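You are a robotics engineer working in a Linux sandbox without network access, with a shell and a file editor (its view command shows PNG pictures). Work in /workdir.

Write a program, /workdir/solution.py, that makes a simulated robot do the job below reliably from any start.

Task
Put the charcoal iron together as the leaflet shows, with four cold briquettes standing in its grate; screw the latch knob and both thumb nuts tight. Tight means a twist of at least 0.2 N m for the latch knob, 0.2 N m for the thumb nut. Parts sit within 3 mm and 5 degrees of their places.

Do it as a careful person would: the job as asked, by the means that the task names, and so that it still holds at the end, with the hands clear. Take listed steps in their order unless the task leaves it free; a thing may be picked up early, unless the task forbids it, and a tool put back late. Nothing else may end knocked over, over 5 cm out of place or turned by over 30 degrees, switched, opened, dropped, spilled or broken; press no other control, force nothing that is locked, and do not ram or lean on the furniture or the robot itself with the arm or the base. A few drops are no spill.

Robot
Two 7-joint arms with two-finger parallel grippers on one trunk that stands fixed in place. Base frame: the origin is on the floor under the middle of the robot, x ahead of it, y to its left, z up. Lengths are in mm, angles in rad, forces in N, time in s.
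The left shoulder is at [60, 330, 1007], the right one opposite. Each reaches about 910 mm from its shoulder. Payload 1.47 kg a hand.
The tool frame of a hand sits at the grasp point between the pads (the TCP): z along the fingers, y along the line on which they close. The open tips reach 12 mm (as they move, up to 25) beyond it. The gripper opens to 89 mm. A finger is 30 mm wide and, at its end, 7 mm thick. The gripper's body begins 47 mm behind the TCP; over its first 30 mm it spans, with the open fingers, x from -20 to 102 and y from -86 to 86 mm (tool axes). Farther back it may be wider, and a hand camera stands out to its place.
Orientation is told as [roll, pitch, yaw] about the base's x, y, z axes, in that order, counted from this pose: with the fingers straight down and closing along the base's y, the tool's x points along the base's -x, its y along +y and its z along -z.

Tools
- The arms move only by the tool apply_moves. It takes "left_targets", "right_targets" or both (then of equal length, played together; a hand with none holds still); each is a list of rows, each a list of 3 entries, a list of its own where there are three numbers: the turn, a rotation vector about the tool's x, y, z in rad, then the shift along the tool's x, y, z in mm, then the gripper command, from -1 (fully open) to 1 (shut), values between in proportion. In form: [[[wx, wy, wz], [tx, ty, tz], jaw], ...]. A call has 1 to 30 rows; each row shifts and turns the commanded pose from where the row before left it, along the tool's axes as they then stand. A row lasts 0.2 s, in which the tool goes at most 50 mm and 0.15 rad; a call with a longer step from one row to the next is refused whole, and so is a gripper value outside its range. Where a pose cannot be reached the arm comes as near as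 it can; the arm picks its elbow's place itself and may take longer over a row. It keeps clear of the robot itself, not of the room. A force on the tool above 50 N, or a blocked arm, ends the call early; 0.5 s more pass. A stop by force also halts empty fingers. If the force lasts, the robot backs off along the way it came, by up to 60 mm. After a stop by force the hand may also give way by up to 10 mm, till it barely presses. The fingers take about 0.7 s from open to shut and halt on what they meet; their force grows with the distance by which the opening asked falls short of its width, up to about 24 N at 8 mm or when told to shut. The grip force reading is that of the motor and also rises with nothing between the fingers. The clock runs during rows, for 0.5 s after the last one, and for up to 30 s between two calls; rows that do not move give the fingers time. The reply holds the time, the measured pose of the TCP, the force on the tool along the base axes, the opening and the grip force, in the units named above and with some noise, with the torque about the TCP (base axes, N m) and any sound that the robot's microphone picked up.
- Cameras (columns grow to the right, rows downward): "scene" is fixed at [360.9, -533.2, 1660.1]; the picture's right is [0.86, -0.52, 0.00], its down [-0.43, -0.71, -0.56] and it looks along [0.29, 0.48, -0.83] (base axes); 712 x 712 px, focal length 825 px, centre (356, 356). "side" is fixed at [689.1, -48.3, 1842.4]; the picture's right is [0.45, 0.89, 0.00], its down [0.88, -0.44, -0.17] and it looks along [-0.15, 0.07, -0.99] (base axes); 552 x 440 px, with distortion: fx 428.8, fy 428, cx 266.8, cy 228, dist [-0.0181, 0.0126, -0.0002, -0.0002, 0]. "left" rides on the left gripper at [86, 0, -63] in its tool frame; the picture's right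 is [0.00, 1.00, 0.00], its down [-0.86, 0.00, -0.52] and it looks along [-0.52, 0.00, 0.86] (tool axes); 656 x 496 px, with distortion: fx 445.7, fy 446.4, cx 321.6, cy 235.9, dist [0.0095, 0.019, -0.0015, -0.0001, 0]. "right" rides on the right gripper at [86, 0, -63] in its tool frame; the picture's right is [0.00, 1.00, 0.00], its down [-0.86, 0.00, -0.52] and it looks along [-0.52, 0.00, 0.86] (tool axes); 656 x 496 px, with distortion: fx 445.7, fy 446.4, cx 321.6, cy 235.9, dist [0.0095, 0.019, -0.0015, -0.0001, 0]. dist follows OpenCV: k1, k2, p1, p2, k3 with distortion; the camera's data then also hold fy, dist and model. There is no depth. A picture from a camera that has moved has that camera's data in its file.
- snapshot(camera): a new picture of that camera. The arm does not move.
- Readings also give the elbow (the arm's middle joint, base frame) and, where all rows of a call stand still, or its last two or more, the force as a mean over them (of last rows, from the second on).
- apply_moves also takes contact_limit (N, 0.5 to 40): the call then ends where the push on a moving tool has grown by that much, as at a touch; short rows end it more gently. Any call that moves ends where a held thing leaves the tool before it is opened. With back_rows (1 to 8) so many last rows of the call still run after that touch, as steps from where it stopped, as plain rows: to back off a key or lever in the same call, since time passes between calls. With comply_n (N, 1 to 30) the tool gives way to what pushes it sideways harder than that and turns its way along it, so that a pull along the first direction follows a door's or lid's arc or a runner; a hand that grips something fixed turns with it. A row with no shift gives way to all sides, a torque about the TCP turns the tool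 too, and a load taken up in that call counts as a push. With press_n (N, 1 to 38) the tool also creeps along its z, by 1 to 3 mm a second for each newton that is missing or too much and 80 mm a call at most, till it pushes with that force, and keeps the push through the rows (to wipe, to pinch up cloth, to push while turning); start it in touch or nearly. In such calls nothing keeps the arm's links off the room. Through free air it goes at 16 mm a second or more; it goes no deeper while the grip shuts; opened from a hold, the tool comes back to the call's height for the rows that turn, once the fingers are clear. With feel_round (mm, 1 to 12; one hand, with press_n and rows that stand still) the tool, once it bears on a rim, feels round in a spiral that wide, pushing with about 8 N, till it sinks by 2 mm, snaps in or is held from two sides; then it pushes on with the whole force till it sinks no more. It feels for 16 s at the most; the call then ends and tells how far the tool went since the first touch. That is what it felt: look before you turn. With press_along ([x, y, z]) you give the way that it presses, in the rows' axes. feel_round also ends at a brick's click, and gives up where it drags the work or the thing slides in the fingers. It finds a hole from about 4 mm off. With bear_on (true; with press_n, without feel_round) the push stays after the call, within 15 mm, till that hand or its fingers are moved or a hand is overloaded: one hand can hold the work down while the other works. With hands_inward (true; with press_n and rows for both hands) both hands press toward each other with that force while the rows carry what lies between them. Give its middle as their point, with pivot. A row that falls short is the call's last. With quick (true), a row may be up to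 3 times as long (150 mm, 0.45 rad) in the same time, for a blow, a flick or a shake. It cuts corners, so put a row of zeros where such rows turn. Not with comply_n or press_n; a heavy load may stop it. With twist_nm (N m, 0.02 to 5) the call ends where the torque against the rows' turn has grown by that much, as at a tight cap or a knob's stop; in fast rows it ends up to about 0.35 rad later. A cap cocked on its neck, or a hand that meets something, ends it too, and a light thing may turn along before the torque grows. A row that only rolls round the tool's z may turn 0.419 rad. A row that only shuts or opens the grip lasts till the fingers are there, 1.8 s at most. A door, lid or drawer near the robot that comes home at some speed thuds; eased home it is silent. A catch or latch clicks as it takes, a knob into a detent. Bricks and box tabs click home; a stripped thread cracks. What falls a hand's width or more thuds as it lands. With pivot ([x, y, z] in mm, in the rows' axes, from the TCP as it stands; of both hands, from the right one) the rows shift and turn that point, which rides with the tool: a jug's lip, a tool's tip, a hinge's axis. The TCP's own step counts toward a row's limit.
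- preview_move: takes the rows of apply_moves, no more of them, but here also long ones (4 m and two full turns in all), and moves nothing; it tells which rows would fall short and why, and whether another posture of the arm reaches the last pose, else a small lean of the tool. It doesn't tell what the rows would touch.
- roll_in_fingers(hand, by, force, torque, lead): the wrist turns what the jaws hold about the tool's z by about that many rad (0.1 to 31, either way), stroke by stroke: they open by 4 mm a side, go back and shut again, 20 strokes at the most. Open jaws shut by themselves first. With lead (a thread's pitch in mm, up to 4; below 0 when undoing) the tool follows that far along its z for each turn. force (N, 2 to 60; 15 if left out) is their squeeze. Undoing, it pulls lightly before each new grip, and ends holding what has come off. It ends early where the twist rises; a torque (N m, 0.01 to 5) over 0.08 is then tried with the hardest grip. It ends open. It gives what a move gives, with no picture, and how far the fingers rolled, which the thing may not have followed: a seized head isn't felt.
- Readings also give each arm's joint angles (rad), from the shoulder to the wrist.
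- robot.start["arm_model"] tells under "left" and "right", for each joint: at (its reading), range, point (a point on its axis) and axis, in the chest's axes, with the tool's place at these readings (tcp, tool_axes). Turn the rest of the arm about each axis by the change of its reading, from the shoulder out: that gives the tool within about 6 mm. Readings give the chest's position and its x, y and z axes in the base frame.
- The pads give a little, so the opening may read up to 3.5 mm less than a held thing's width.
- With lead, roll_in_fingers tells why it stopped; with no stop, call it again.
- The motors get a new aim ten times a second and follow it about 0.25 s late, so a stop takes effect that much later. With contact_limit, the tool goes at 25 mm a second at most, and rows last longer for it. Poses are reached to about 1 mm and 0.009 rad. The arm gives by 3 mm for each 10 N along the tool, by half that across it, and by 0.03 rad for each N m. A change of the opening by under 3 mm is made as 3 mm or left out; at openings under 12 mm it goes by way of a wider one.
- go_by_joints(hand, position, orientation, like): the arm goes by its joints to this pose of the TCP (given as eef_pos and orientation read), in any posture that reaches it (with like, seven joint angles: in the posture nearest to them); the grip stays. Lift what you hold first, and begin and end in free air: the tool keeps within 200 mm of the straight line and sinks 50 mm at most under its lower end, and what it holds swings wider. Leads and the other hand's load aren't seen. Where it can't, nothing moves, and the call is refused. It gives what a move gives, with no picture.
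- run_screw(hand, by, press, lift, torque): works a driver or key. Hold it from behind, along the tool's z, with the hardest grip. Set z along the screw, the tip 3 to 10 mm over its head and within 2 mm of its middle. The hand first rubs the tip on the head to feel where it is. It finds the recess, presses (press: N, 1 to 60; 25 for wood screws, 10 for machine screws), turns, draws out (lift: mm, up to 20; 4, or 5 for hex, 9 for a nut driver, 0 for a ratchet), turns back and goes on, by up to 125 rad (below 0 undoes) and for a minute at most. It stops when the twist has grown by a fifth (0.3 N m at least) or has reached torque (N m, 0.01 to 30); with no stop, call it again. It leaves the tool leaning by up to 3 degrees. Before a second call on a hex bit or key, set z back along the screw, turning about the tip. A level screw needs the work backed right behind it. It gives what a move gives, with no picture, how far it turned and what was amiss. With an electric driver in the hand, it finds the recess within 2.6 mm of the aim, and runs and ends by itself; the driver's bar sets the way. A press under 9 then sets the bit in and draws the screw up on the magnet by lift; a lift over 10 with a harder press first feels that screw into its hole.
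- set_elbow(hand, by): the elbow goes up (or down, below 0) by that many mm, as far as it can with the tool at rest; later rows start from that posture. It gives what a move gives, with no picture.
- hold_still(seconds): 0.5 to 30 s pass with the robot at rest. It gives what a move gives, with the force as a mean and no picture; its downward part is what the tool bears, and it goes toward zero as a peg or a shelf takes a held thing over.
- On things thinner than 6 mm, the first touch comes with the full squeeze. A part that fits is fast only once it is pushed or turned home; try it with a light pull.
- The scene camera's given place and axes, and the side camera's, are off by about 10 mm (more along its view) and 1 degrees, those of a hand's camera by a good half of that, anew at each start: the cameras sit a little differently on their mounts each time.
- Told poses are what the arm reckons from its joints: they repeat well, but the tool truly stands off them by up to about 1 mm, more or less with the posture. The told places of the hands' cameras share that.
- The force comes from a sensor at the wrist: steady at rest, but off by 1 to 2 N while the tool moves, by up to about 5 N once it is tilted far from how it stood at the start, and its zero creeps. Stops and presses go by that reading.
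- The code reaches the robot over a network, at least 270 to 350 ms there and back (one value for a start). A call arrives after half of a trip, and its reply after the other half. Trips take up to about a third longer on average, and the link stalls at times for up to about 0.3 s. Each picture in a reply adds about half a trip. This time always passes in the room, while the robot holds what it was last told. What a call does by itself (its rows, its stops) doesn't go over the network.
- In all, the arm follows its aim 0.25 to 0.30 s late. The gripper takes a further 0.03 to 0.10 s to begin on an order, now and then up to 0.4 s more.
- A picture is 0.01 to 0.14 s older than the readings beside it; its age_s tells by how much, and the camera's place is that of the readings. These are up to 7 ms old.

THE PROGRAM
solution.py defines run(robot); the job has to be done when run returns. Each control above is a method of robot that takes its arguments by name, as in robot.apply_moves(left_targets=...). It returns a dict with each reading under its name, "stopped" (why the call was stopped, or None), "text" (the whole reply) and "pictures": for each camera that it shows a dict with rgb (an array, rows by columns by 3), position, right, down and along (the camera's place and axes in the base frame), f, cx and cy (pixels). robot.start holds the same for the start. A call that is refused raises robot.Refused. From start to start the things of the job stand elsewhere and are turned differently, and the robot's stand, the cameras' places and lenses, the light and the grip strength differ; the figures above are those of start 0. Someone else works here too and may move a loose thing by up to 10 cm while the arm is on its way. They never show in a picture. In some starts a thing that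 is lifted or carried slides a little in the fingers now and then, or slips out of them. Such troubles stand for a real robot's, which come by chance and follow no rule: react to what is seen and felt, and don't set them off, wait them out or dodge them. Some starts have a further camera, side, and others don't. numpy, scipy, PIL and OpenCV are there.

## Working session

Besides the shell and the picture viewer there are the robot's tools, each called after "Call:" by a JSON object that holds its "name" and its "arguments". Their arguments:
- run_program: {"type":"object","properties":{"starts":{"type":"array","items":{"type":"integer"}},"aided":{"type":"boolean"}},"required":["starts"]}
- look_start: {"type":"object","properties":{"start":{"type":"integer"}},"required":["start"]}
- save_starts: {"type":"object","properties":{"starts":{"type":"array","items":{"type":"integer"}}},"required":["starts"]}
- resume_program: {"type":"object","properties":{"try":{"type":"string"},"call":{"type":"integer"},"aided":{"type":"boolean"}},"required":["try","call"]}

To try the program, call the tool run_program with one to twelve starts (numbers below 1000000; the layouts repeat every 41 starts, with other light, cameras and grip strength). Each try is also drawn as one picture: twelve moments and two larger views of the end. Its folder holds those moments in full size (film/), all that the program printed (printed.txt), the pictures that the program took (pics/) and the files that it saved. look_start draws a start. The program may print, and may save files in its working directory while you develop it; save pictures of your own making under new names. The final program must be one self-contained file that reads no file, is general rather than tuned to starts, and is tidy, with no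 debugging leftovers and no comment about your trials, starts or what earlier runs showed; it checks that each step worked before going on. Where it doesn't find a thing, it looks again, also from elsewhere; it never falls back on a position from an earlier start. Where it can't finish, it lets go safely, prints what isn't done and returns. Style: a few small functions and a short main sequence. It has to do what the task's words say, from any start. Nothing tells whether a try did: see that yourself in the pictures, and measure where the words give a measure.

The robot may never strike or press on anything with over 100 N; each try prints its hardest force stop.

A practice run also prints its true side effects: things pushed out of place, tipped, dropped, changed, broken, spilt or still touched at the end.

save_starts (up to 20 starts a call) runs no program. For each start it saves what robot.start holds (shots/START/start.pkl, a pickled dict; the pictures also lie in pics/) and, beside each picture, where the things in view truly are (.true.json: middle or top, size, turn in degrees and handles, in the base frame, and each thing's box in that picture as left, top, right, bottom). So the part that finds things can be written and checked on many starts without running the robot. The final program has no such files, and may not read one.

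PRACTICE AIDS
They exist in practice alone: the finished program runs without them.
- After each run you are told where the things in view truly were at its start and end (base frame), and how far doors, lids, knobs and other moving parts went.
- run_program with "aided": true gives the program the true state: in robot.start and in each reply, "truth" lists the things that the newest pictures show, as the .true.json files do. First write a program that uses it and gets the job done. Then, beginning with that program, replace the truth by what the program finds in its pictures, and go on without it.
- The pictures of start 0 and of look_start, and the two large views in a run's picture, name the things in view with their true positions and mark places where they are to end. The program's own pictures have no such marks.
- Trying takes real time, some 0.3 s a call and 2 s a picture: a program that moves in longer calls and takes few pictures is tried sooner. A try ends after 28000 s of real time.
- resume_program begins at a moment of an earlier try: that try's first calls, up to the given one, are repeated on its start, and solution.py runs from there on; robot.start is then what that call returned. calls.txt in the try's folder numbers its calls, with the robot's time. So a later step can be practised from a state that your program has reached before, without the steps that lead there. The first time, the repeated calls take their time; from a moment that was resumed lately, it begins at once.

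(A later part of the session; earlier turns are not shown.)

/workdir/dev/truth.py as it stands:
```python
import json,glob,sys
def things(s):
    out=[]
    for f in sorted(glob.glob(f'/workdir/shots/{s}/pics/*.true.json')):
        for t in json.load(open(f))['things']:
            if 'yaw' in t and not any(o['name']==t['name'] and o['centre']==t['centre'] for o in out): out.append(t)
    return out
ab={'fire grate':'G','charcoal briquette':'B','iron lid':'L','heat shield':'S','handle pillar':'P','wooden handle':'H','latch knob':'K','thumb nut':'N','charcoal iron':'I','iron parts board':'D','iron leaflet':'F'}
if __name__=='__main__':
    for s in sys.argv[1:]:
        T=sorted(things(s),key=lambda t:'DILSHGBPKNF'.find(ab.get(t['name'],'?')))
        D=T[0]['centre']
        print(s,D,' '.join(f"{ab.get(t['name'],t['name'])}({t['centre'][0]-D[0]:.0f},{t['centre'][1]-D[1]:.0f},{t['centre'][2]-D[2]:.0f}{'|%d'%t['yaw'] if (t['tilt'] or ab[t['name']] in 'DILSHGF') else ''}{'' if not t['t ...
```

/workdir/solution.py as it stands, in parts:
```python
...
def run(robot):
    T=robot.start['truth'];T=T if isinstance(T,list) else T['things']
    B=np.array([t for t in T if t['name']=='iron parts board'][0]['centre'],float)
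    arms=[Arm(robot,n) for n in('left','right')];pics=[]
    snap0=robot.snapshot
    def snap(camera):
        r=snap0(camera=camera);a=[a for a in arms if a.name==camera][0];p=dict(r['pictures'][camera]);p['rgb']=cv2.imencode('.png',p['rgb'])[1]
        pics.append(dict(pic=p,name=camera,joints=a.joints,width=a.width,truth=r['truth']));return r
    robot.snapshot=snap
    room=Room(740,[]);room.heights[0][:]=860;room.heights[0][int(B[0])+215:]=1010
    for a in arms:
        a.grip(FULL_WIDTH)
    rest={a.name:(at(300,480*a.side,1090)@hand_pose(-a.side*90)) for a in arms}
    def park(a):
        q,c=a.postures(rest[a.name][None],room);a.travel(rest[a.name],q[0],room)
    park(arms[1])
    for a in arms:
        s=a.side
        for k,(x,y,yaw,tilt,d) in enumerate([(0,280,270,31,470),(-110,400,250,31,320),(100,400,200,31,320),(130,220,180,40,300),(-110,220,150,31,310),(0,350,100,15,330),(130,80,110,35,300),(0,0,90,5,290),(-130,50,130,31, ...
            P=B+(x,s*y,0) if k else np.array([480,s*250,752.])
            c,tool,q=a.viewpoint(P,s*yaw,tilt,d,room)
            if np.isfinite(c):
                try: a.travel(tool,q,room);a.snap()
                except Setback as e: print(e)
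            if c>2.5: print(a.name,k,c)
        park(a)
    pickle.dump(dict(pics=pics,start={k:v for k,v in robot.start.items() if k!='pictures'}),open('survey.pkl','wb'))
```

View /workdir/view/m1.png

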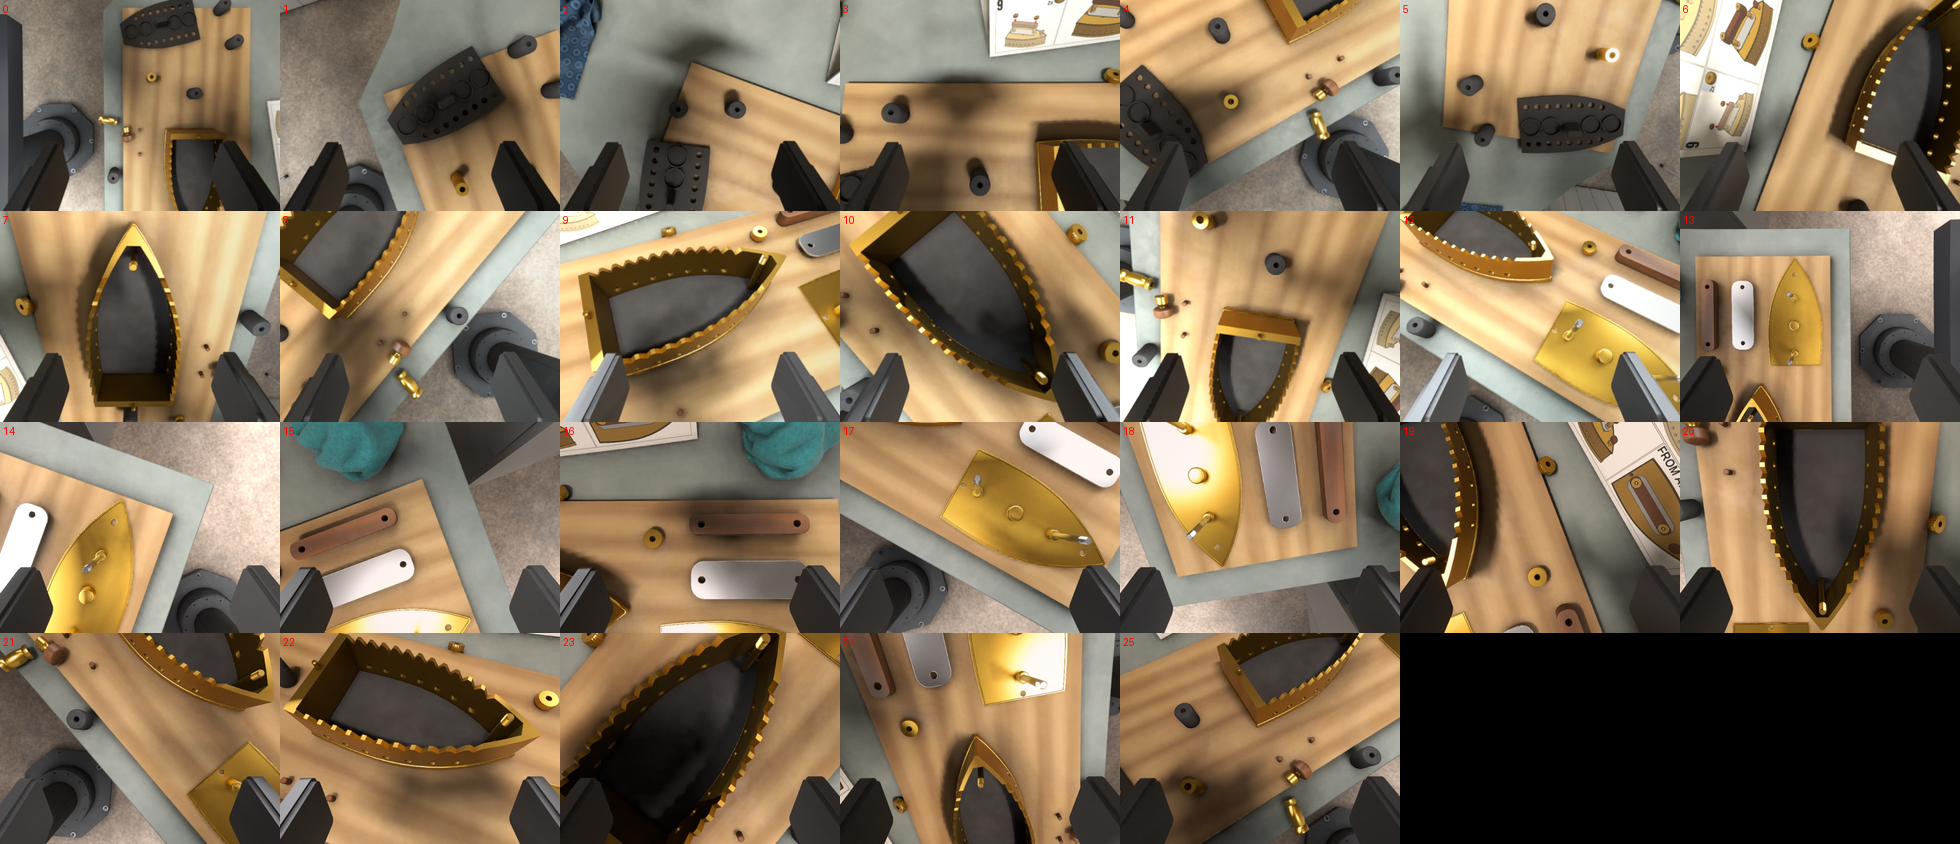

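```bash
cd /workdir && python3 dev/truth.py $(seq 6 30) | sed -e 's/D(0,0,0|-90) I(5,2,42|-90)//; s/S(45,-290,10|-90)//; s/L(-75,-295,49|-90)//; s/\.0//g; s/, 752//' | python3 -c "
import sys,re
for l in sys.stdin:
    w=l.split();print(' '.join(w[:3]),' '.join(x for x in w[3:] if x[0] in 'LHG' or ('/T' in x and not re.search(r'T(89|90|91)\)',x))),'lyingB',len(re.findall(r'B\([^)]*T(?:89|90|91)',l)),'lyingP',len(re.findall(r'P\([^)]*T(?:89|90|91)',l)))
"; sed -i 's/(-60,-130,290,50,330)\]/(290,110,180,55,430)]/; s/P=B+(x,s\*y,0) if k/P=B+(x,s*y,90*(x>200)) if k/' solution.py
```

```text
6 [560, -150] H(120,-290,11|-90) G(-136,311,23|-83) N(-170,179,-2|-35/T28) lyingB 1 lyingP 0
7 [460, 0] H(128,-329,11|85) G(-98,346,23|-36) B(191,-67,8|97/T62) N(-168,90,1|98/T59) lyingB 0 lyingP 0
8 [610, 0] H(120,-290,11|-90) G(-64,406,23|104) lyingB 0 lyingP 0
9 [460, 50] L(-137,-335,49|-114) H(111,-313,11|88) G(-138,289,23|116) lyingB 1 lyingP 0
10 [510, 50] H(120,-290,11|-90) G(-94,332,23|-141) lyingB 0 lyingP 0
11 [510, -50] H(135,-260,11|-104) G(-77,341,23|-74) N(-168,-102,1|-99/T60) lyingB 0 lyingP 0
12 [510, -100] H(109,-261,11|83) G(-106,250,23|-83) N(-170,46,-2|84/T28) lyingB 0 lyingP 0
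13 [510, -100] H(120,-290,11|-90) G(-95,369,23|42) N(168,-95,1|59/T54) N(-168,23,1|155/T57) lyingB 1 lyingP 0
14 [560, -150] L(-107,-353,49|-113) H(128,-178,11|72) G(-87,312,23|-171) lyingB 1 lyingP 0
15 [560, 50] H(141,-16,11|-116) G(-84,268,23|-112) lyingB 0 lyingP 0
16 [460, -50] H(120,-290,11|-90) G(-37,269,23|84) lyingB 1 lyingP 0
17 [410, 0] L(-112,-344,49|-71) H(155,-352,11|-83) G(-81,315,23|84) N(-168,52,1|28/T55) lyingB 0 lyingP 0
18 [510, -50] L(-82,-331,49|98) H(120,-290,11|-90) G(-43,299,23|-36) N(-170,161,-2|-66/T28) lyingB 1 lyingP 0
19 [560, 0] H(134,-305,11|77) G(-92,270,23|-4) B(192,109,7|37/T68) lyingB 0 lyingP 0
20 [510, -100] H(145,-209,11|-90) G(-26,348,23|87) lyingB 0 lyingP 0
21 [610, -50] L(-121,-334,49|122) H(117,-174,11|-85) G(-103,337,23|140) lyingB 1 lyingP 0
22 [460, 0] H(120,-290,11|-90) G(-110,343,23|1) lyingB 1 lyingP 0
23 [510, 50] H(120,-290,11|-90) G(-89,403,23|-101) lyingB 0 lyingP 0
24 [510, 0] L(-115,-372,49|-111) H(131,-321,11|-72) G(-75,303,23|-90) lyingB 0 lyingP 0
25 [560, -50] H(152,-90,11|-103) G(-75,303,23|-90) lyingB 2 lyingP 0
26 [560, 0] H(126,-325,11|-102) G(-124,295,23|123) B(183,27,7|108/T71) lyingB 2 lyingP 0
27 [510, 50] L(-85,-292,49|99) H(121,-174,11|71) G(-93,247,23|-22) N(-170,1,-2|0/T28) lyingB 0 lyingP 0
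28 [610, 0] H(111,-321,11|96) G(-84,380,23|28) N(-171,-38,-2|105/T27) lyingB 0 lyingP 0
29 [610, -100] H(120,-290,11|-90) G(-101,329,23|-95) lyingB 0 lyingP 2
30 [560, -150] H(149,-195,11|-115) G(-130,370,23|-107) N(-168,-72,1|60/T55) lyingB 2 lyingP 1
```

Call:
{"name": "run_program", "arguments": {"starts": [1,2,7,9,13,17,19,21,26,30], "aided": true}}

```text
start 1: the program ran to its end; ended at 141 s after 91 calls; force stops 0; side effects: none; picture: runs/018_start1/film.png
truly, at the start (base frame, mm): fire grate middle [611.0, 235.0, 775.0], turned 23.0 degrees; charcoal briquette middle [705.0, 78.0, 754.0], turned -89.0 degrees; charcoal briquette middle [360.0, 24.0, 772.0], turned 130.0 degrees; charcoal briquette middle [531.0, 100.0, 772.0], turned 29.0 degrees; charcoal briquette middle [356.0, 162.0, 772.0], turned 141.0 degrees; iron lid middle [402.0, -506.0, 801.0], turned -95.0 degrees; heat shield middle [555.0, -440.0, 762.0], turned -90.0 degrees; handle pillar middle [321.0, -163.0, 750.0], turned 91.0 degrees; handle pillar middle [652.0, 5.0, 774.0], turned 172.0 degrees; wooden handle middle [630.0, -440.0, 763.0], turned -90.0 degrees; latch knob middle [620.0, -231.0, 766.0], turned -21.0 degrees; thumb nut middle [320.0, -333.0, 747.0], turned -62.0 degrees; thumb nut middle [561.0, -320.0, 759.0], turned -28.0 degrees; charcoal iron middle [515.0, -148.0, 794.0], turned -90.0 degrees; teal t-shirt middle [789.0, -508.0, 769.0], its own corners (two of the hem, then the upper outer ends) [[844.0, -492.0, 741.0], [831.0, -555.0, 741.0], [797.0, -608.0, 742.0], [744.0, -492.0, 741.0]], the middle of its top edge [794.0, -562.0, 767.0], 21% lying open; iron parts board middle [510.0, -150.0, 752.0], turned -90.0 degrees
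truly, at the end (base frame, mm): fire grate middle [611.0, 235.0, 775.0], turned 23.0 degrees; charcoal briquette middle [705.0, 78.0, 754.0], turned -89.0 degrees; charcoal briquette middle [360.0, 24.0, 772.0], turned 130.0 degrees; charcoal briquette middle [531.0, 100.0, 772.0], turned 29.0 degrees; charcoal briquette middle [356.0, 162.0, 772.0], turned 141.0 degrees; iron lid middle [402.0, -506.0, 801.0], turned -95.0 degrees; heat shield middle [555.0, -440.0, 762.0], turned -90.0 degrees; handle pillar middle [321.0, -163.0, 750.0], turned 91.0 degrees; handle pillar middle [652.0, 5.0, 774.0], turned 172.0 degrees; wooden handle middle [630.0, -440.0, 763.0], turned -90.0 degrees; latch knob middle [620.0, -231.0, 766.0], turned -21.0 degrees; thumb nut middle [320.0, -333.0, 747.0], turned -62.0 degrees; thumb nut middle [561.0, -320.0, 759.0], turned -28.0 degrees

start 2: the program ran to its end; ended at 136 s after 90 calls; force stops 0; side effects: none; picture: runs/018_start2/film.png
truly, at the start (base frame, mm): fire grate middle [441.0, 236.0, 775.0], turned -14.0 degrees; charcoal briquette middle [415.0, 68.0, 772.0], turned -54.0 degrees; charcoal briquette middle [700.0, 208.0, 754.0], turned 87.0 degrees; charcoal briquette middle [647.0, -40.0, 772.0], turned -179.0 degrees; charcoal briquette middle [709.0, 141.0, 754.0], turned 87.0 degrees; iron lid middle [435.0, -395.0, 801.0], turned -90.0 degrees; heat shield middle [555.0, -390.0, 762.0], turned -90.0 degrees; handle pillar middle [409.0, -225.0, 774.0], turned -169.0 degrees; handle pillar middle [321.0, 104.0, 762.0], turned 47.0 degrees; wooden handle middle [635.0, -202.0, 763.0], turned 69.0 degrees; latch knob middle [328.0, -199.0, 754.0], turned -54.0 degrees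; thumb nut middle [324.0, -351.0, 747.0], turned -51.0 degrees; thumb nut middle [534.0, 65.0, 759.0], turned 12.0 degrees; charcoal iron middle [515.0, -98.0, 794.0], turned -90.0 degrees; iron parts board middle [510.0, -100.0, 752.0], turned -90.0 degrees
truly, at the end (base frame, mm): fire grate middle [441.0, 236.0, 775.0], turned -14.0 degrees; charcoal briquette middle [415.0, 68.0, 772.0], turned -54.0 degrees; charcoal briquette middle [700.0, 208.0, 754.0], turned 87.0 degrees; charcoal briquette middle [647.0, -40.0, 772.0], turned -179.0 degrees; charcoal briquette middle [709.0, 141.0, 754.0], turned 87.0 degrees; iron lid middle [435.0, -395.0, 801.0], turned -90.0 degrees; heat shield middle [555.0, -390.0, 762.0], turned -90.0 degrees; handle pillar middle [409.0, -225.0, 774.0], turned -169.0 degrees; handle pillar middle [321.0, 104.0, 762.0], turned 47.0 degrees; wooden handle middle [635.0, -202.0, 763.0], turned 69.0 degrees; latch knob middle [328.0, -199.0, 754.0], turned -54.0 degrees; thumb nut middle [324.0, -351.0, 747.0], turned -51.0 degrees; thumb nut middle [534.0, 65.0, 759.0], turned 12.0 degrees

start 7: the program ran to its end; ended at 148 s after 95 calls; force stops 0; side effects: none; picture: runs/018_start7/film.png
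truly, at the start (base frame, mm): fire grate middle [362.0, 346.0, 775.0], turned -36.0 degrees; charcoal briquette middle [558.0, 394.0, 772.0], turned -136.0 degrees; charcoal briquette middle [588.0, 39.0, 772.0], turned 9.0 degrees; charcoal briquette middle [592.0, 222.0, 772.0], turned -113.0 degrees; charcoal briquette middle [651.0, -67.0, 760.0], turned 97.0 degrees; iron lid middle [385.0, -295.0, 801.0], turned -90.0 degrees; heat shield middle [505.0, -290.0, 762.0], turned -90.0 degrees; handle pillar middle [498.0, 204.0, 774.0], turned -109.0 degrees; handle pillar middle [584.0, -96.0, 774.0], turned -115.0 degrees; wooden handle middle [588.0, -329.0, 763.0], turned 85.0 degrees; latch knob middle [559.0, -10.0, 766.0], turned 3.0 degrees; thumb nut middle [292.0, 90.0, 753.0], turned 98.0 degrees; thumb nut middle [310.0, 178.0, 759.0], turned -123.0 degrees; charcoal iron middle [465.0, 2.0, 794.0], turned -90.0 degrees; iron parts board middle [460.0, 0.0, 752.0], turned -90.0 degrees
truly, at the end (base frame, mm): fire grate middle [362.0, 346.0, 775.0], turned -36.0 degrees; charcoal briquette middle [558.0, 394.0, 772.0], turned -136.0 degrees; charcoal briquette middle [588.0, 39.0, 772.0], turned 9.0 degrees; charcoal briquette middle [592.0, 222.0, 772.0], turned -113.0 degrees; charcoal briquette middle [651.0, -67.0, 760.0], turned 97.0 degrees; iron lid middle [385.0, -295.0, 801.0], turned -90.0 degrees; heat shield middle [505.0, -290.0, 762.0], turned -90.0 degrees; handle pillar middle [498.0, 204.0, 774.0], turned -109.0 degrees; handle pillar middle [584.0, -96.0, 774.0], turned -115.0 degrees; wooden handle middle [588.0, -329.0, 763.0], turned 85.0 degrees; latch knob middle [559.0, -10.0, 766.0], turned 3.0 degrees; thumb nut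 middle [292.0, 90.0, 753.0], turned 98.0 degrees; thumb nut middle [310.0, 178.0, 759.0], turned -123.0 degrees

start 9: the program ran to its end; ended at 147 s after 91 calls; force stops 0; side effects: none; picture: runs/018_start9/film.png
truly, at the start (base frame, mm): fire grate middle [322.0, 339.0, 775.0], turned 116.0 degrees; charcoal briquette middle [590.0, 305.0, 772.0], turned 94.0 degrees; charcoal briquette middle [464.0, 349.0, 772.0], turned 22.0 degrees; charcoal briquette middle [603.0, 79.0, 772.0], turned 57.0 degrees; charcoal briquette middle [268.0, 103.0, 754.0], turned 92.0 degrees; iron lid middle [323.0, -285.0, 801.0], turned -114.0 degrees; heat shield middle [505.0, -240.0, 762.0], turned -90.0 degrees; handle pillar middle [499.0, 392.0, 774.0], turned -80.0 degrees; handle pillar middle [355.0, 200.0, 774.0], turned -93.0 degrees; wooden handle middle [571.0, -263.0, 763.0], turned 88.0 degrees; latch knob middle [569.0, -60.0, 766.0], turned -168.0 degrees; thumb nut middle [588.0, -113.0, 759.0], turned 39.0 degrees; thumb nut middle [472.0, 212.0, 759.0], turned 64.0 degrees; charcoal iron middle [465.0, 52.0, 794.0], turned -90.0 degrees; iron parts board middle [460.0, 50.0, 752.0], turned -90.0 degrees; iron leaflet middle [789.0, 64.0, 873.0], turned -96.0 degrees
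truly, at the end (base frame, mm): fire grate middle [322.0, 339.0, 775.0], turned 116.0 degrees; charcoal briquette middle [590.0, 305.0, 772.0], turned 94.0 degrees; charcoal briquette middle [464.0, 349.0, 772.0], turned 22.0 degrees; charcoal briquette middle [603.0, 79.0, 772.0], turned 57.0 degrees; charcoal briquette middle [268.0, 103.0, 754.0], turned 92.0 degrees; iron lid middle [323.0, -285.0, 801.0], turned -114.0 degrees; heat shield middle [505.0, -240.0, 762.0], turned -90.0 degrees; handle pillar middle [499.0, 392.0, 774.0], turned -80.0 degrees; handle pillar middle [355.0, 200.0, 774.0], turned -93.0 degrees; wooden handle middle [571.0, -263.0, 763.0], turned 88.0 degrees; latch knob middle [569.0, -60.0, 766.0], turned -168.0 degrees; thumb nut middle [588.0, -113.0, 759.0], turned 39.0 degrees; thumb nut middle [472.0, 212.0, 759.0], turned 64.0 degrees
the left arm has no free way

start 13: the program ran to its end; ended at 136 s after 90 calls; force stops 0; side effects: none; picture: runs/018_start13/film.png
truly, at the start (base frame, mm): fire grate middle [415.0, 269.0, 775.0], turned 42.0 degrees; charcoal briquette middle [604.0, 227.0, 772.0], turned 144.0 degrees; charcoal briquette middle [709.0, 142.0, 754.0], turned -91.0 degrees; charcoal briquette middle [657.0, -114.0, 772.0], turned 54.0 degrees; charcoal briquette middle [420.0, 16.0, 772.0], turned -1.0 degrees; iron lid middle [435.0, -395.0, 801.0], turned -90.0 degrees; heat shield middle [555.0, -390.0, 762.0], turned -90.0 degrees; handle pillar middle [521.0, 120.0, 774.0], turned 80.0 degrees; handle pillar middle [325.0, -205.0, 762.0], turned -108.0 degrees; wooden handle middle [630.0, -390.0, 763.0], turned -90.0 degrees; latch knob middle [636.0, -8.0, 766.0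], turned -65.0 degrees; thumb nut middle [678.0, -195.0, 753.0], turned 59.0 degrees; thumb nut middle [342.0, -77.0, 753.0], turned 155.0 degrees; charcoal iron middle [515.0, -98.0, 794.0], turned -90.0 degrees; iron parts board middle [510.0, -100.0, 752.0], turned -90.0 degrees
truly, at the end (base frame, mm): fire grate middle [415.0, 269.0, 775.0], turned 42.0 degrees; charcoal briquette middle [604.0, 227.0, 772.0], turned 144.0 degrees; charcoal briquette middle [709.0, 142.0, 754.0], turned -91.0 degrees; charcoal briquette middle [657.0, -114.0, 772.0], turned 54.0 degrees; charcoal briquette middle [420.0, 16.0, 772.0], turned -1.0 degrees; iron lid middle [435.0, -395.0, 801.0], turned -90.0 degrees; heat shield middle [555.0, -390.0, 762.0], turned -90.0 degrees; handle pillar middle [521.0, 120.0, 774.0], turned 80.0 degrees; handle pillar middle [325.0, -205.0, 762.0], turned -108.0 degrees; wooden handle middle [630.0, -390.0, 763.0], turned -90.0 degrees; latch knob middle [636.0, -8.0, 766.0], turned -65.0 degrees; thumb nut middle [678.0, -195.0, 753.0], turned 59.0 degrees; thumb nut middle [342.0, -77.0, 753.0], turned 155.0 degrees

start 17: the program ran to its end; ended at 139 s after 91 calls; force stops 0; side effects: none; picture: runs/018_start17/film.png
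truly, at the start (base frame, mm): fire grate middle [329.0, 315.0, 775.0], turned 84.0 degrees; charcoal briquette middle [435.0, 328.0, 772.0], turned -25.0 degrees; charcoal briquette middle [453.0, 449.0, 760.0], turned 110.0 degrees; charcoal briquette middle [588.0, 207.0, 760.0], turned 42.0 degrees; charcoal briquette middle [525.0, 18.0, 772.0], turned -97.0 degrees; iron lid middle [298.0, -344.0, 801.0], turned -71.0 degrees; heat shield middle [455.0, -290.0, 762.0], turned -90.0 degrees; handle pillar middle [471.0, 268.0, 774.0], turned -27.0 degrees; handle pillar middle [541.0, 184.0, 774.0], turned -84.0 degrees; wooden handle middle [565.0, -352.0, 763.0], turned -83.0 degrees; latch knob middle [521.0, -82.0, 766.0], turned 109.0 degrees; thumb nut middle [242.0, 52.0, 753.0], turned 28.0 degrees; thumb nut middle [512.0, 97.0, 759.0], turned -8.0 degrees; charcoal iron middle [415.0, 2.0, 794.0], turned -90.0 degrees; iron parts board middle [410.0, 0.0, 752.0], turned -90.0 degrees; iron leaflet middle [750.0, 0.0, 873.0], turned -90.0 degrees
truly, at the end (base frame, mm): fire grate middle [329.0, 315.0, 775.0], turned 84.0 degrees; charcoal briquette middle [435.0, 328.0, 772.0], turned -25.0 degrees; charcoal briquette middle [453.0, 449.0, 760.0], turned 110.0 degrees; charcoal briquette middle [588.0, 207.0, 760.0], turned 42.0 degrees; charcoal briquette middle [525.0, 18.0, 772.0], turned -97.0 degrees; iron lid middle [298.0, -344.0, 801.0], turned -71.0 degrees; heat shield middle [455.0, -290.0, 762.0], turned -90.0 degrees; handle pillar middle [471.0, 268.0, 774.0], turned -27.0 degrees; handle pillar middle [541.0, 184.0, 774.0], turned -84.0 degrees; wooden handle middle [565.0, -352.0, 763.0], turned -83.0 degrees; latch knob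 middle [521.0, -82.0, 766.0], turned 109.0 degrees; thumb nut middle [242.0, 52.0, 753.0], turned 28.0 degrees; thumb nut middle [512.0, 97.0, 759.0], turned -8.0 degrees

start 19: the program ran to its end; ended at 139 s after 93 calls; force stops 0; side effects: none; picture: runs/018_start19/film.png
truly, at the start (base frame, mm): fire grate middle [468.0, 270.0, 775.0], turned -4.0 degrees; charcoal briquette middle [686.0, 421.0, 772.0], turned 34.0 degrees; charcoal briquette middle [752.0, 109.0, 759.0], turned 37.0 degrees; charcoal briquette middle [433.0, 149.0, 772.0], turned -55.0 degrees; charcoal briquette middle [545.0, 406.0, 772.0], turned 170.0 degrees; iron lid middle [485.0, -295.0, 801.0], turned -90.0 degrees; heat shield middle [605.0, -290.0, 762.0], turned -90.0 degrees; handle pillar middle [686.0, -49.0, 774.0], turned -151.0 degrees; handle pillar middle [582.0, 362.0, 774.0], turned -63.0 degrees; wooden handle middle [694.0, -305.0, 763.0], turned 77.0 degrees; latch knob middle [574.0, 175.0, 766.0], turned 92.0 degrees; thumb nut middle [385.0, -238.0, 747.0], turned -170.0 degrees; thumb nut middle [456.0, -7.0, 759.0], turned 11.0 degrees; iron parts board middle [560.0, 0.0, 752.0], turned -90.0 degrees; charcoal iron middle [565.0, 2.0, 794.0], turned -90.0 degrees
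truly, at the end (base frame, mm): fire grate middle [468.0, 270.0, 775.0], turned -4.0 degrees; charcoal briquette middle [686.0, 421.0, 772.0], turned 34.0 degrees; charcoal briquette middle [752.0, 109.0, 759.0], turned 37.0 degrees; charcoal briquette middle [433.0, 149.0, 772.0], turned -55.0 degrees; charcoal briquette middle [545.0, 406.0, 772.0], turned 170.0 degrees; iron lid middle [485.0, -295.0, 801.0], turned -90.0 degrees; heat shield middle [605.0, -290.0, 762.0], turned -90.0 degrees; handle pillar middle [686.0, -49.0, 774.0], turned -151.0 degrees; handle pillar middle [582.0, 362.0, 774.0], turned -63.0 degrees; wooden handle middle [694.0, -305.0, 763.0], turned 77.0 degrees; latch knob middle [574.0, 175.0, 766.0], turned 92.0 degrees; thumb nut middle [385.0, -238.0, 747.0], turned -170.0 degrees; thumb nut middle [456.0, -7.0, 759.0], turned 11.0 degrees

start 21: the program ran to its end; ended at 144 s after 92 calls; force stops 0; side effects: none; picture: runs/018_start21/film.png
truly, at the start (base frame, mm): fire grate middle [507.0, 287.0, 775.0], turned 140.0 degrees; charcoal briquette middle [669.0, 110.0, 772.0], turned 113.0 degrees; charcoal briquette middle [647.0, 263.0, 772.0], turned -149.0 degrees; charcoal briquette middle [751.0, 110.0, 772.0], turned 80.0 degrees; charcoal briquette middle [812.0, -148.0, 754.0], turned 85.0 degrees; iron lid middle [489.0, -384.0, 801.0], turned 122.0 degrees; heat shield middle [655.0, -340.0, 762.0], turned -90.0 degrees; handle pillar middle [509.0, -36.0, 774.0], turned -178.0 degrees; handle pillar middle [412.0, 133.0, 762.0], turned -159.0 degrees; wooden handle middle [727.0, -224.0, 763.0], turned -85.0 degrees; latch knob middle [517.0, -153.0, 766.0], turned -72.0 degrees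; thumb nut middle [588.0, 116.0, 759.0], turned 33.0 degrees; thumb nut middle [435.0, -9.0, 747.0], turned 123.0 degrees; charcoal iron middle [615.0, -49.0, 794.0], turned -90.0 degrees; iron parts board middle [610.0, -50.0, 752.0], turned -90.0 degrees
truly, at the end (base frame, mm): fire grate middle [507.0, 287.0, 775.0], turned 140.0 degrees; charcoal briquette middle [669.0, 110.0, 772.0], turned 113.0 degrees; charcoal briquette middle [647.0, 263.0, 772.0], turned -149.0 degrees; charcoal briquette middle [751.0, 110.0, 772.0], turned 80.0 degrees; charcoal briquette middle [812.0, -148.0, 754.0], turned 85.0 degrees; iron lid middle [489.0, -384.0, 801.0], turned 122.0 degrees; heat shield middle [655.0, -340.0, 762.0], turned -90.0 degrees; handle pillar middle [509.0, -36.0, 774.0], turned -178.0 degrees; handle pillar middle [412.0, 133.0, 762.0], turned -159.0 degrees; wooden handle middle [727.0, -224.0, 763.0], turned -85.0 degrees; latch knob middle [517.0, -153.0, 766.0], turned -72.0 degrees; thumb nut middle [588.0, 116.0, 759.0], turned 33.0 degrees; thumb nut middle [435.0, -9.0, 747.0], turned 123.0 degrees

start 26: the program ran to its end; ended at 136 s after 93 calls; force stops 0; side effects: none; picture: runs/018_start26/film.png
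truly, at the start (base frame, mm): fire grate middle [436.0, 295.0, 775.0], turned 123.0 degrees; charcoal briquette middle [701.0, 463.0, 754.0], turned 2.0 degrees; charcoal briquette middle [743.0, 27.0, 759.0], turned 108.0 degrees; charcoal briquette middle [758.0, 301.0, 754.0], turned -90.0 degrees; charcoal briquette middle [583.0, 467.0, 760.0], turned 79.0 degrees; iron lid middle [485.0, -295.0, 801.0], turned -90.0 degrees; heat shield middle [605.0, -290.0, 762.0], turned -90.0 degrees; handle pillar middle [656.0, 268.0, 774.0], turned 121.0 degrees; handle pillar middle [582.0, 168.0, 774.0], turned -13.0 degrees; wooden handle middle [686.0, -325.0, 763.0], turned -102.0 degrees; latch knob middle [381.0, -265.0, 754.0], turned 159.0 degrees; thumb nut middle [687.0, 79.0, 759.0], turned 110.0 degrees; thumb nut middle [675.0, -140.0, 759.0], turned -115.0 degrees; charcoal iron middle [565.0, 2.0, 794.0], turned -90.0 degrees; teal t-shirt middle [839.0, -358.0, 769.0], its own corners (two of the hem, then the upper outer ends) [[894.0, -342.0, 741.0], [881.0, -405.0, 741.0], [847.0, -458.0, 742.0], [794.0, -342.0, 741.0]], the middle of its top edge [844.0, -412.0, 767.0], 21% lying open; iron parts board middle [560.0, 0.0, 752.0], turned -90.0 degrees
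truly, at the end (base frame, mm): fire grate middle [436.0, 295.0, 775.0], turned 123.0 degrees; charcoal briquette middle [701.0, 463.0, 754.0], turned 2.0 degrees; charcoal briquette middle [743.0, 27.0, 759.0], turned 108.0 degrees; charcoal briquette middle [758.0, 301.0, 754.0], turned -90.0 degrees; charcoal briquette middle [583.0, 467.0, 760.0], turned 79.0 degrees; iron lid middle [485.0, -295.0, 801.0], turned -90.0 degrees; heat shield middle [605.0, -290.0, 762.0], turned -90.0 degrees; handle pillar middle [656.0, 268.0, 774.0], turned 121.0 degrees; handle pillar middle [582.0, 168.0, 774.0], turned -13.0 degrees; wooden handle middle [686.0, -325.0, 763.0], turned -102.0 degrees; latch knob middle [381.0, -265.0, 754.0], turned 159.0 degrees; thumb nut middle [687.0, 79.0, 759.0], turned 110.0 degrees; thumb nut middle [675.0, -140.0, 759.0], turned -115.0 degrees

start 30: the program ran to its end; ended at 142 s after 92 calls; force stops 0; side effects: none; picture: runs/018_start30/film.png
truly, at the start (base frame, mm): fire grate middle [430.0, 220.0, 775.0], turned -107.0 degrees; charcoal briquette middle [656.0, 303.0, 760.0], turned -122.0 degrees; charcoal briquette middle [670.0, 146.0, 772.0], turned 116.0 degrees; charcoal briquette middle [762.0, -161.0, 754.0], turned -96.0 degrees; charcoal briquette middle [751.0, -94.0, 754.0], turned 88.0 degrees; iron lid middle [485.0, -445.0, 801.0], turned -90.0 degrees; heat shield middle [605.0, -440.0, 762.0], turned -90.0 degrees; handle pillar middle [376.0, -345.0, 750.0], turned -80.0 degrees; handle pillar middle [564.0, 196.0, 774.0], turned 87.0 degrees; wooden handle middle [709.0, -345.0, 763.0], turned -115.0 degrees; latch knob middle [420.0, -79.0, 766.0], turned -120.0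 degrees; thumb nut middle [660.0, -138.0, 759.0], turned -178.0 degrees; thumb nut middle [392.0, -222.0, 753.0], turned 60.0 degrees; charcoal iron middle [565.0, -148.0, 794.0], turned -90.0 degrees; iron parts board middle [560.0, -150.0, 752.0], turned -90.0 degrees
truly, at the end (base frame, mm): fire grate middle [430.0, 220.0, 775.0], turned -107.0 degrees; charcoal briquette middle [656.0, 303.0, 760.0], turned -122.0 degrees; charcoal briquette middle [670.0, 146.0, 772.0], turned 116.0 degrees; charcoal briquette middle [762.0, -161.0, 754.0], turned -96.0 degrees; charcoal briquette middle [751.0, -94.0, 754.0], turned 88.0 degrees; iron lid middle [485.0, -445.0, 801.0], turned -90.0 degrees; heat shield middle [605.0, -440.0, 762.0], turned -90.0 degrees; handle pillar middle [376.0, -345.0, 750.0], turned -80.0 degrees; handle pillar middle [564.0, 196.0, 774.0], turned 87.0 degrees; wooden handle middle [709.0, -345.0, 763.0], turned -115.0 degrees; latch knob middle [420.0, -79.0, 766.0], turned -120.0 degrees; thumb nut middle [660.0, -138.0, 759.0], turned -178.0 degrees; thumb nut middle [392.0, -222.0, 753.0], turned 60.0 degrees
```

```bash
cd /workdir; ls -la runs/018*/survey.pkl; df -h . | tail -1
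```

```text
-rw-r--r-- 1 agent agent 11856998 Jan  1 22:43 runs/018_start1/survey.pkl
-rw-r--r-- 1 agent agent 12345399 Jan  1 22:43 runs/018_start13/survey.pkl
-rw-r--r-- 1 agent agent 11309256 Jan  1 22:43 runs/018_start17/survey.pkl
-rw-r--r-- 1 agent agent 11330138 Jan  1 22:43 runs/018_start19/survey.pkl
-rw-r--r-- 1 agent agent 11166561 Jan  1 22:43 runs/018_start2/survey.pkl
-rw-r--r-- 1 agent agent 12687062 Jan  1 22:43 runs/018_start21/survey.pkl
-rw-r--r-- 1 agent agent 11053229 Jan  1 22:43 runs/018_start26/survey.pkl
-rw-r--r-- 1 agent agent 11230067 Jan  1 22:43 runs/018_start30/survey.pkl
-rw-r--r-- 1 agent agent 12236759 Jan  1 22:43 runs/018_start7/survey.pkl
-rw-r--r-- 1 agent agent 10364890 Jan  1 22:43 runs/018_start9/survey.pkl
/dev/vda        252G  2.3G   79G   3% /
```

```bash
cd /workdir && ls dev dev/src && wc -l dev/src/*
```

```text
dev:
__pycache__
base.py
build.py
ex.py
fix0.pkl
kin.py
load0.py
mont.py
par.py
par0.pkl
s1.py
s2.py
sol.py
src
t1.py
truth.py
vis0.py

dev/src:
1_geometry.py
2_models.py
3_vision.py
5_arm.py
  170 dev/src/1_geometry.py
  156 dev/src/2_models.py
  117 dev/src/3_vision.py
  188 dev/src/5_arm.py
  631 total
```

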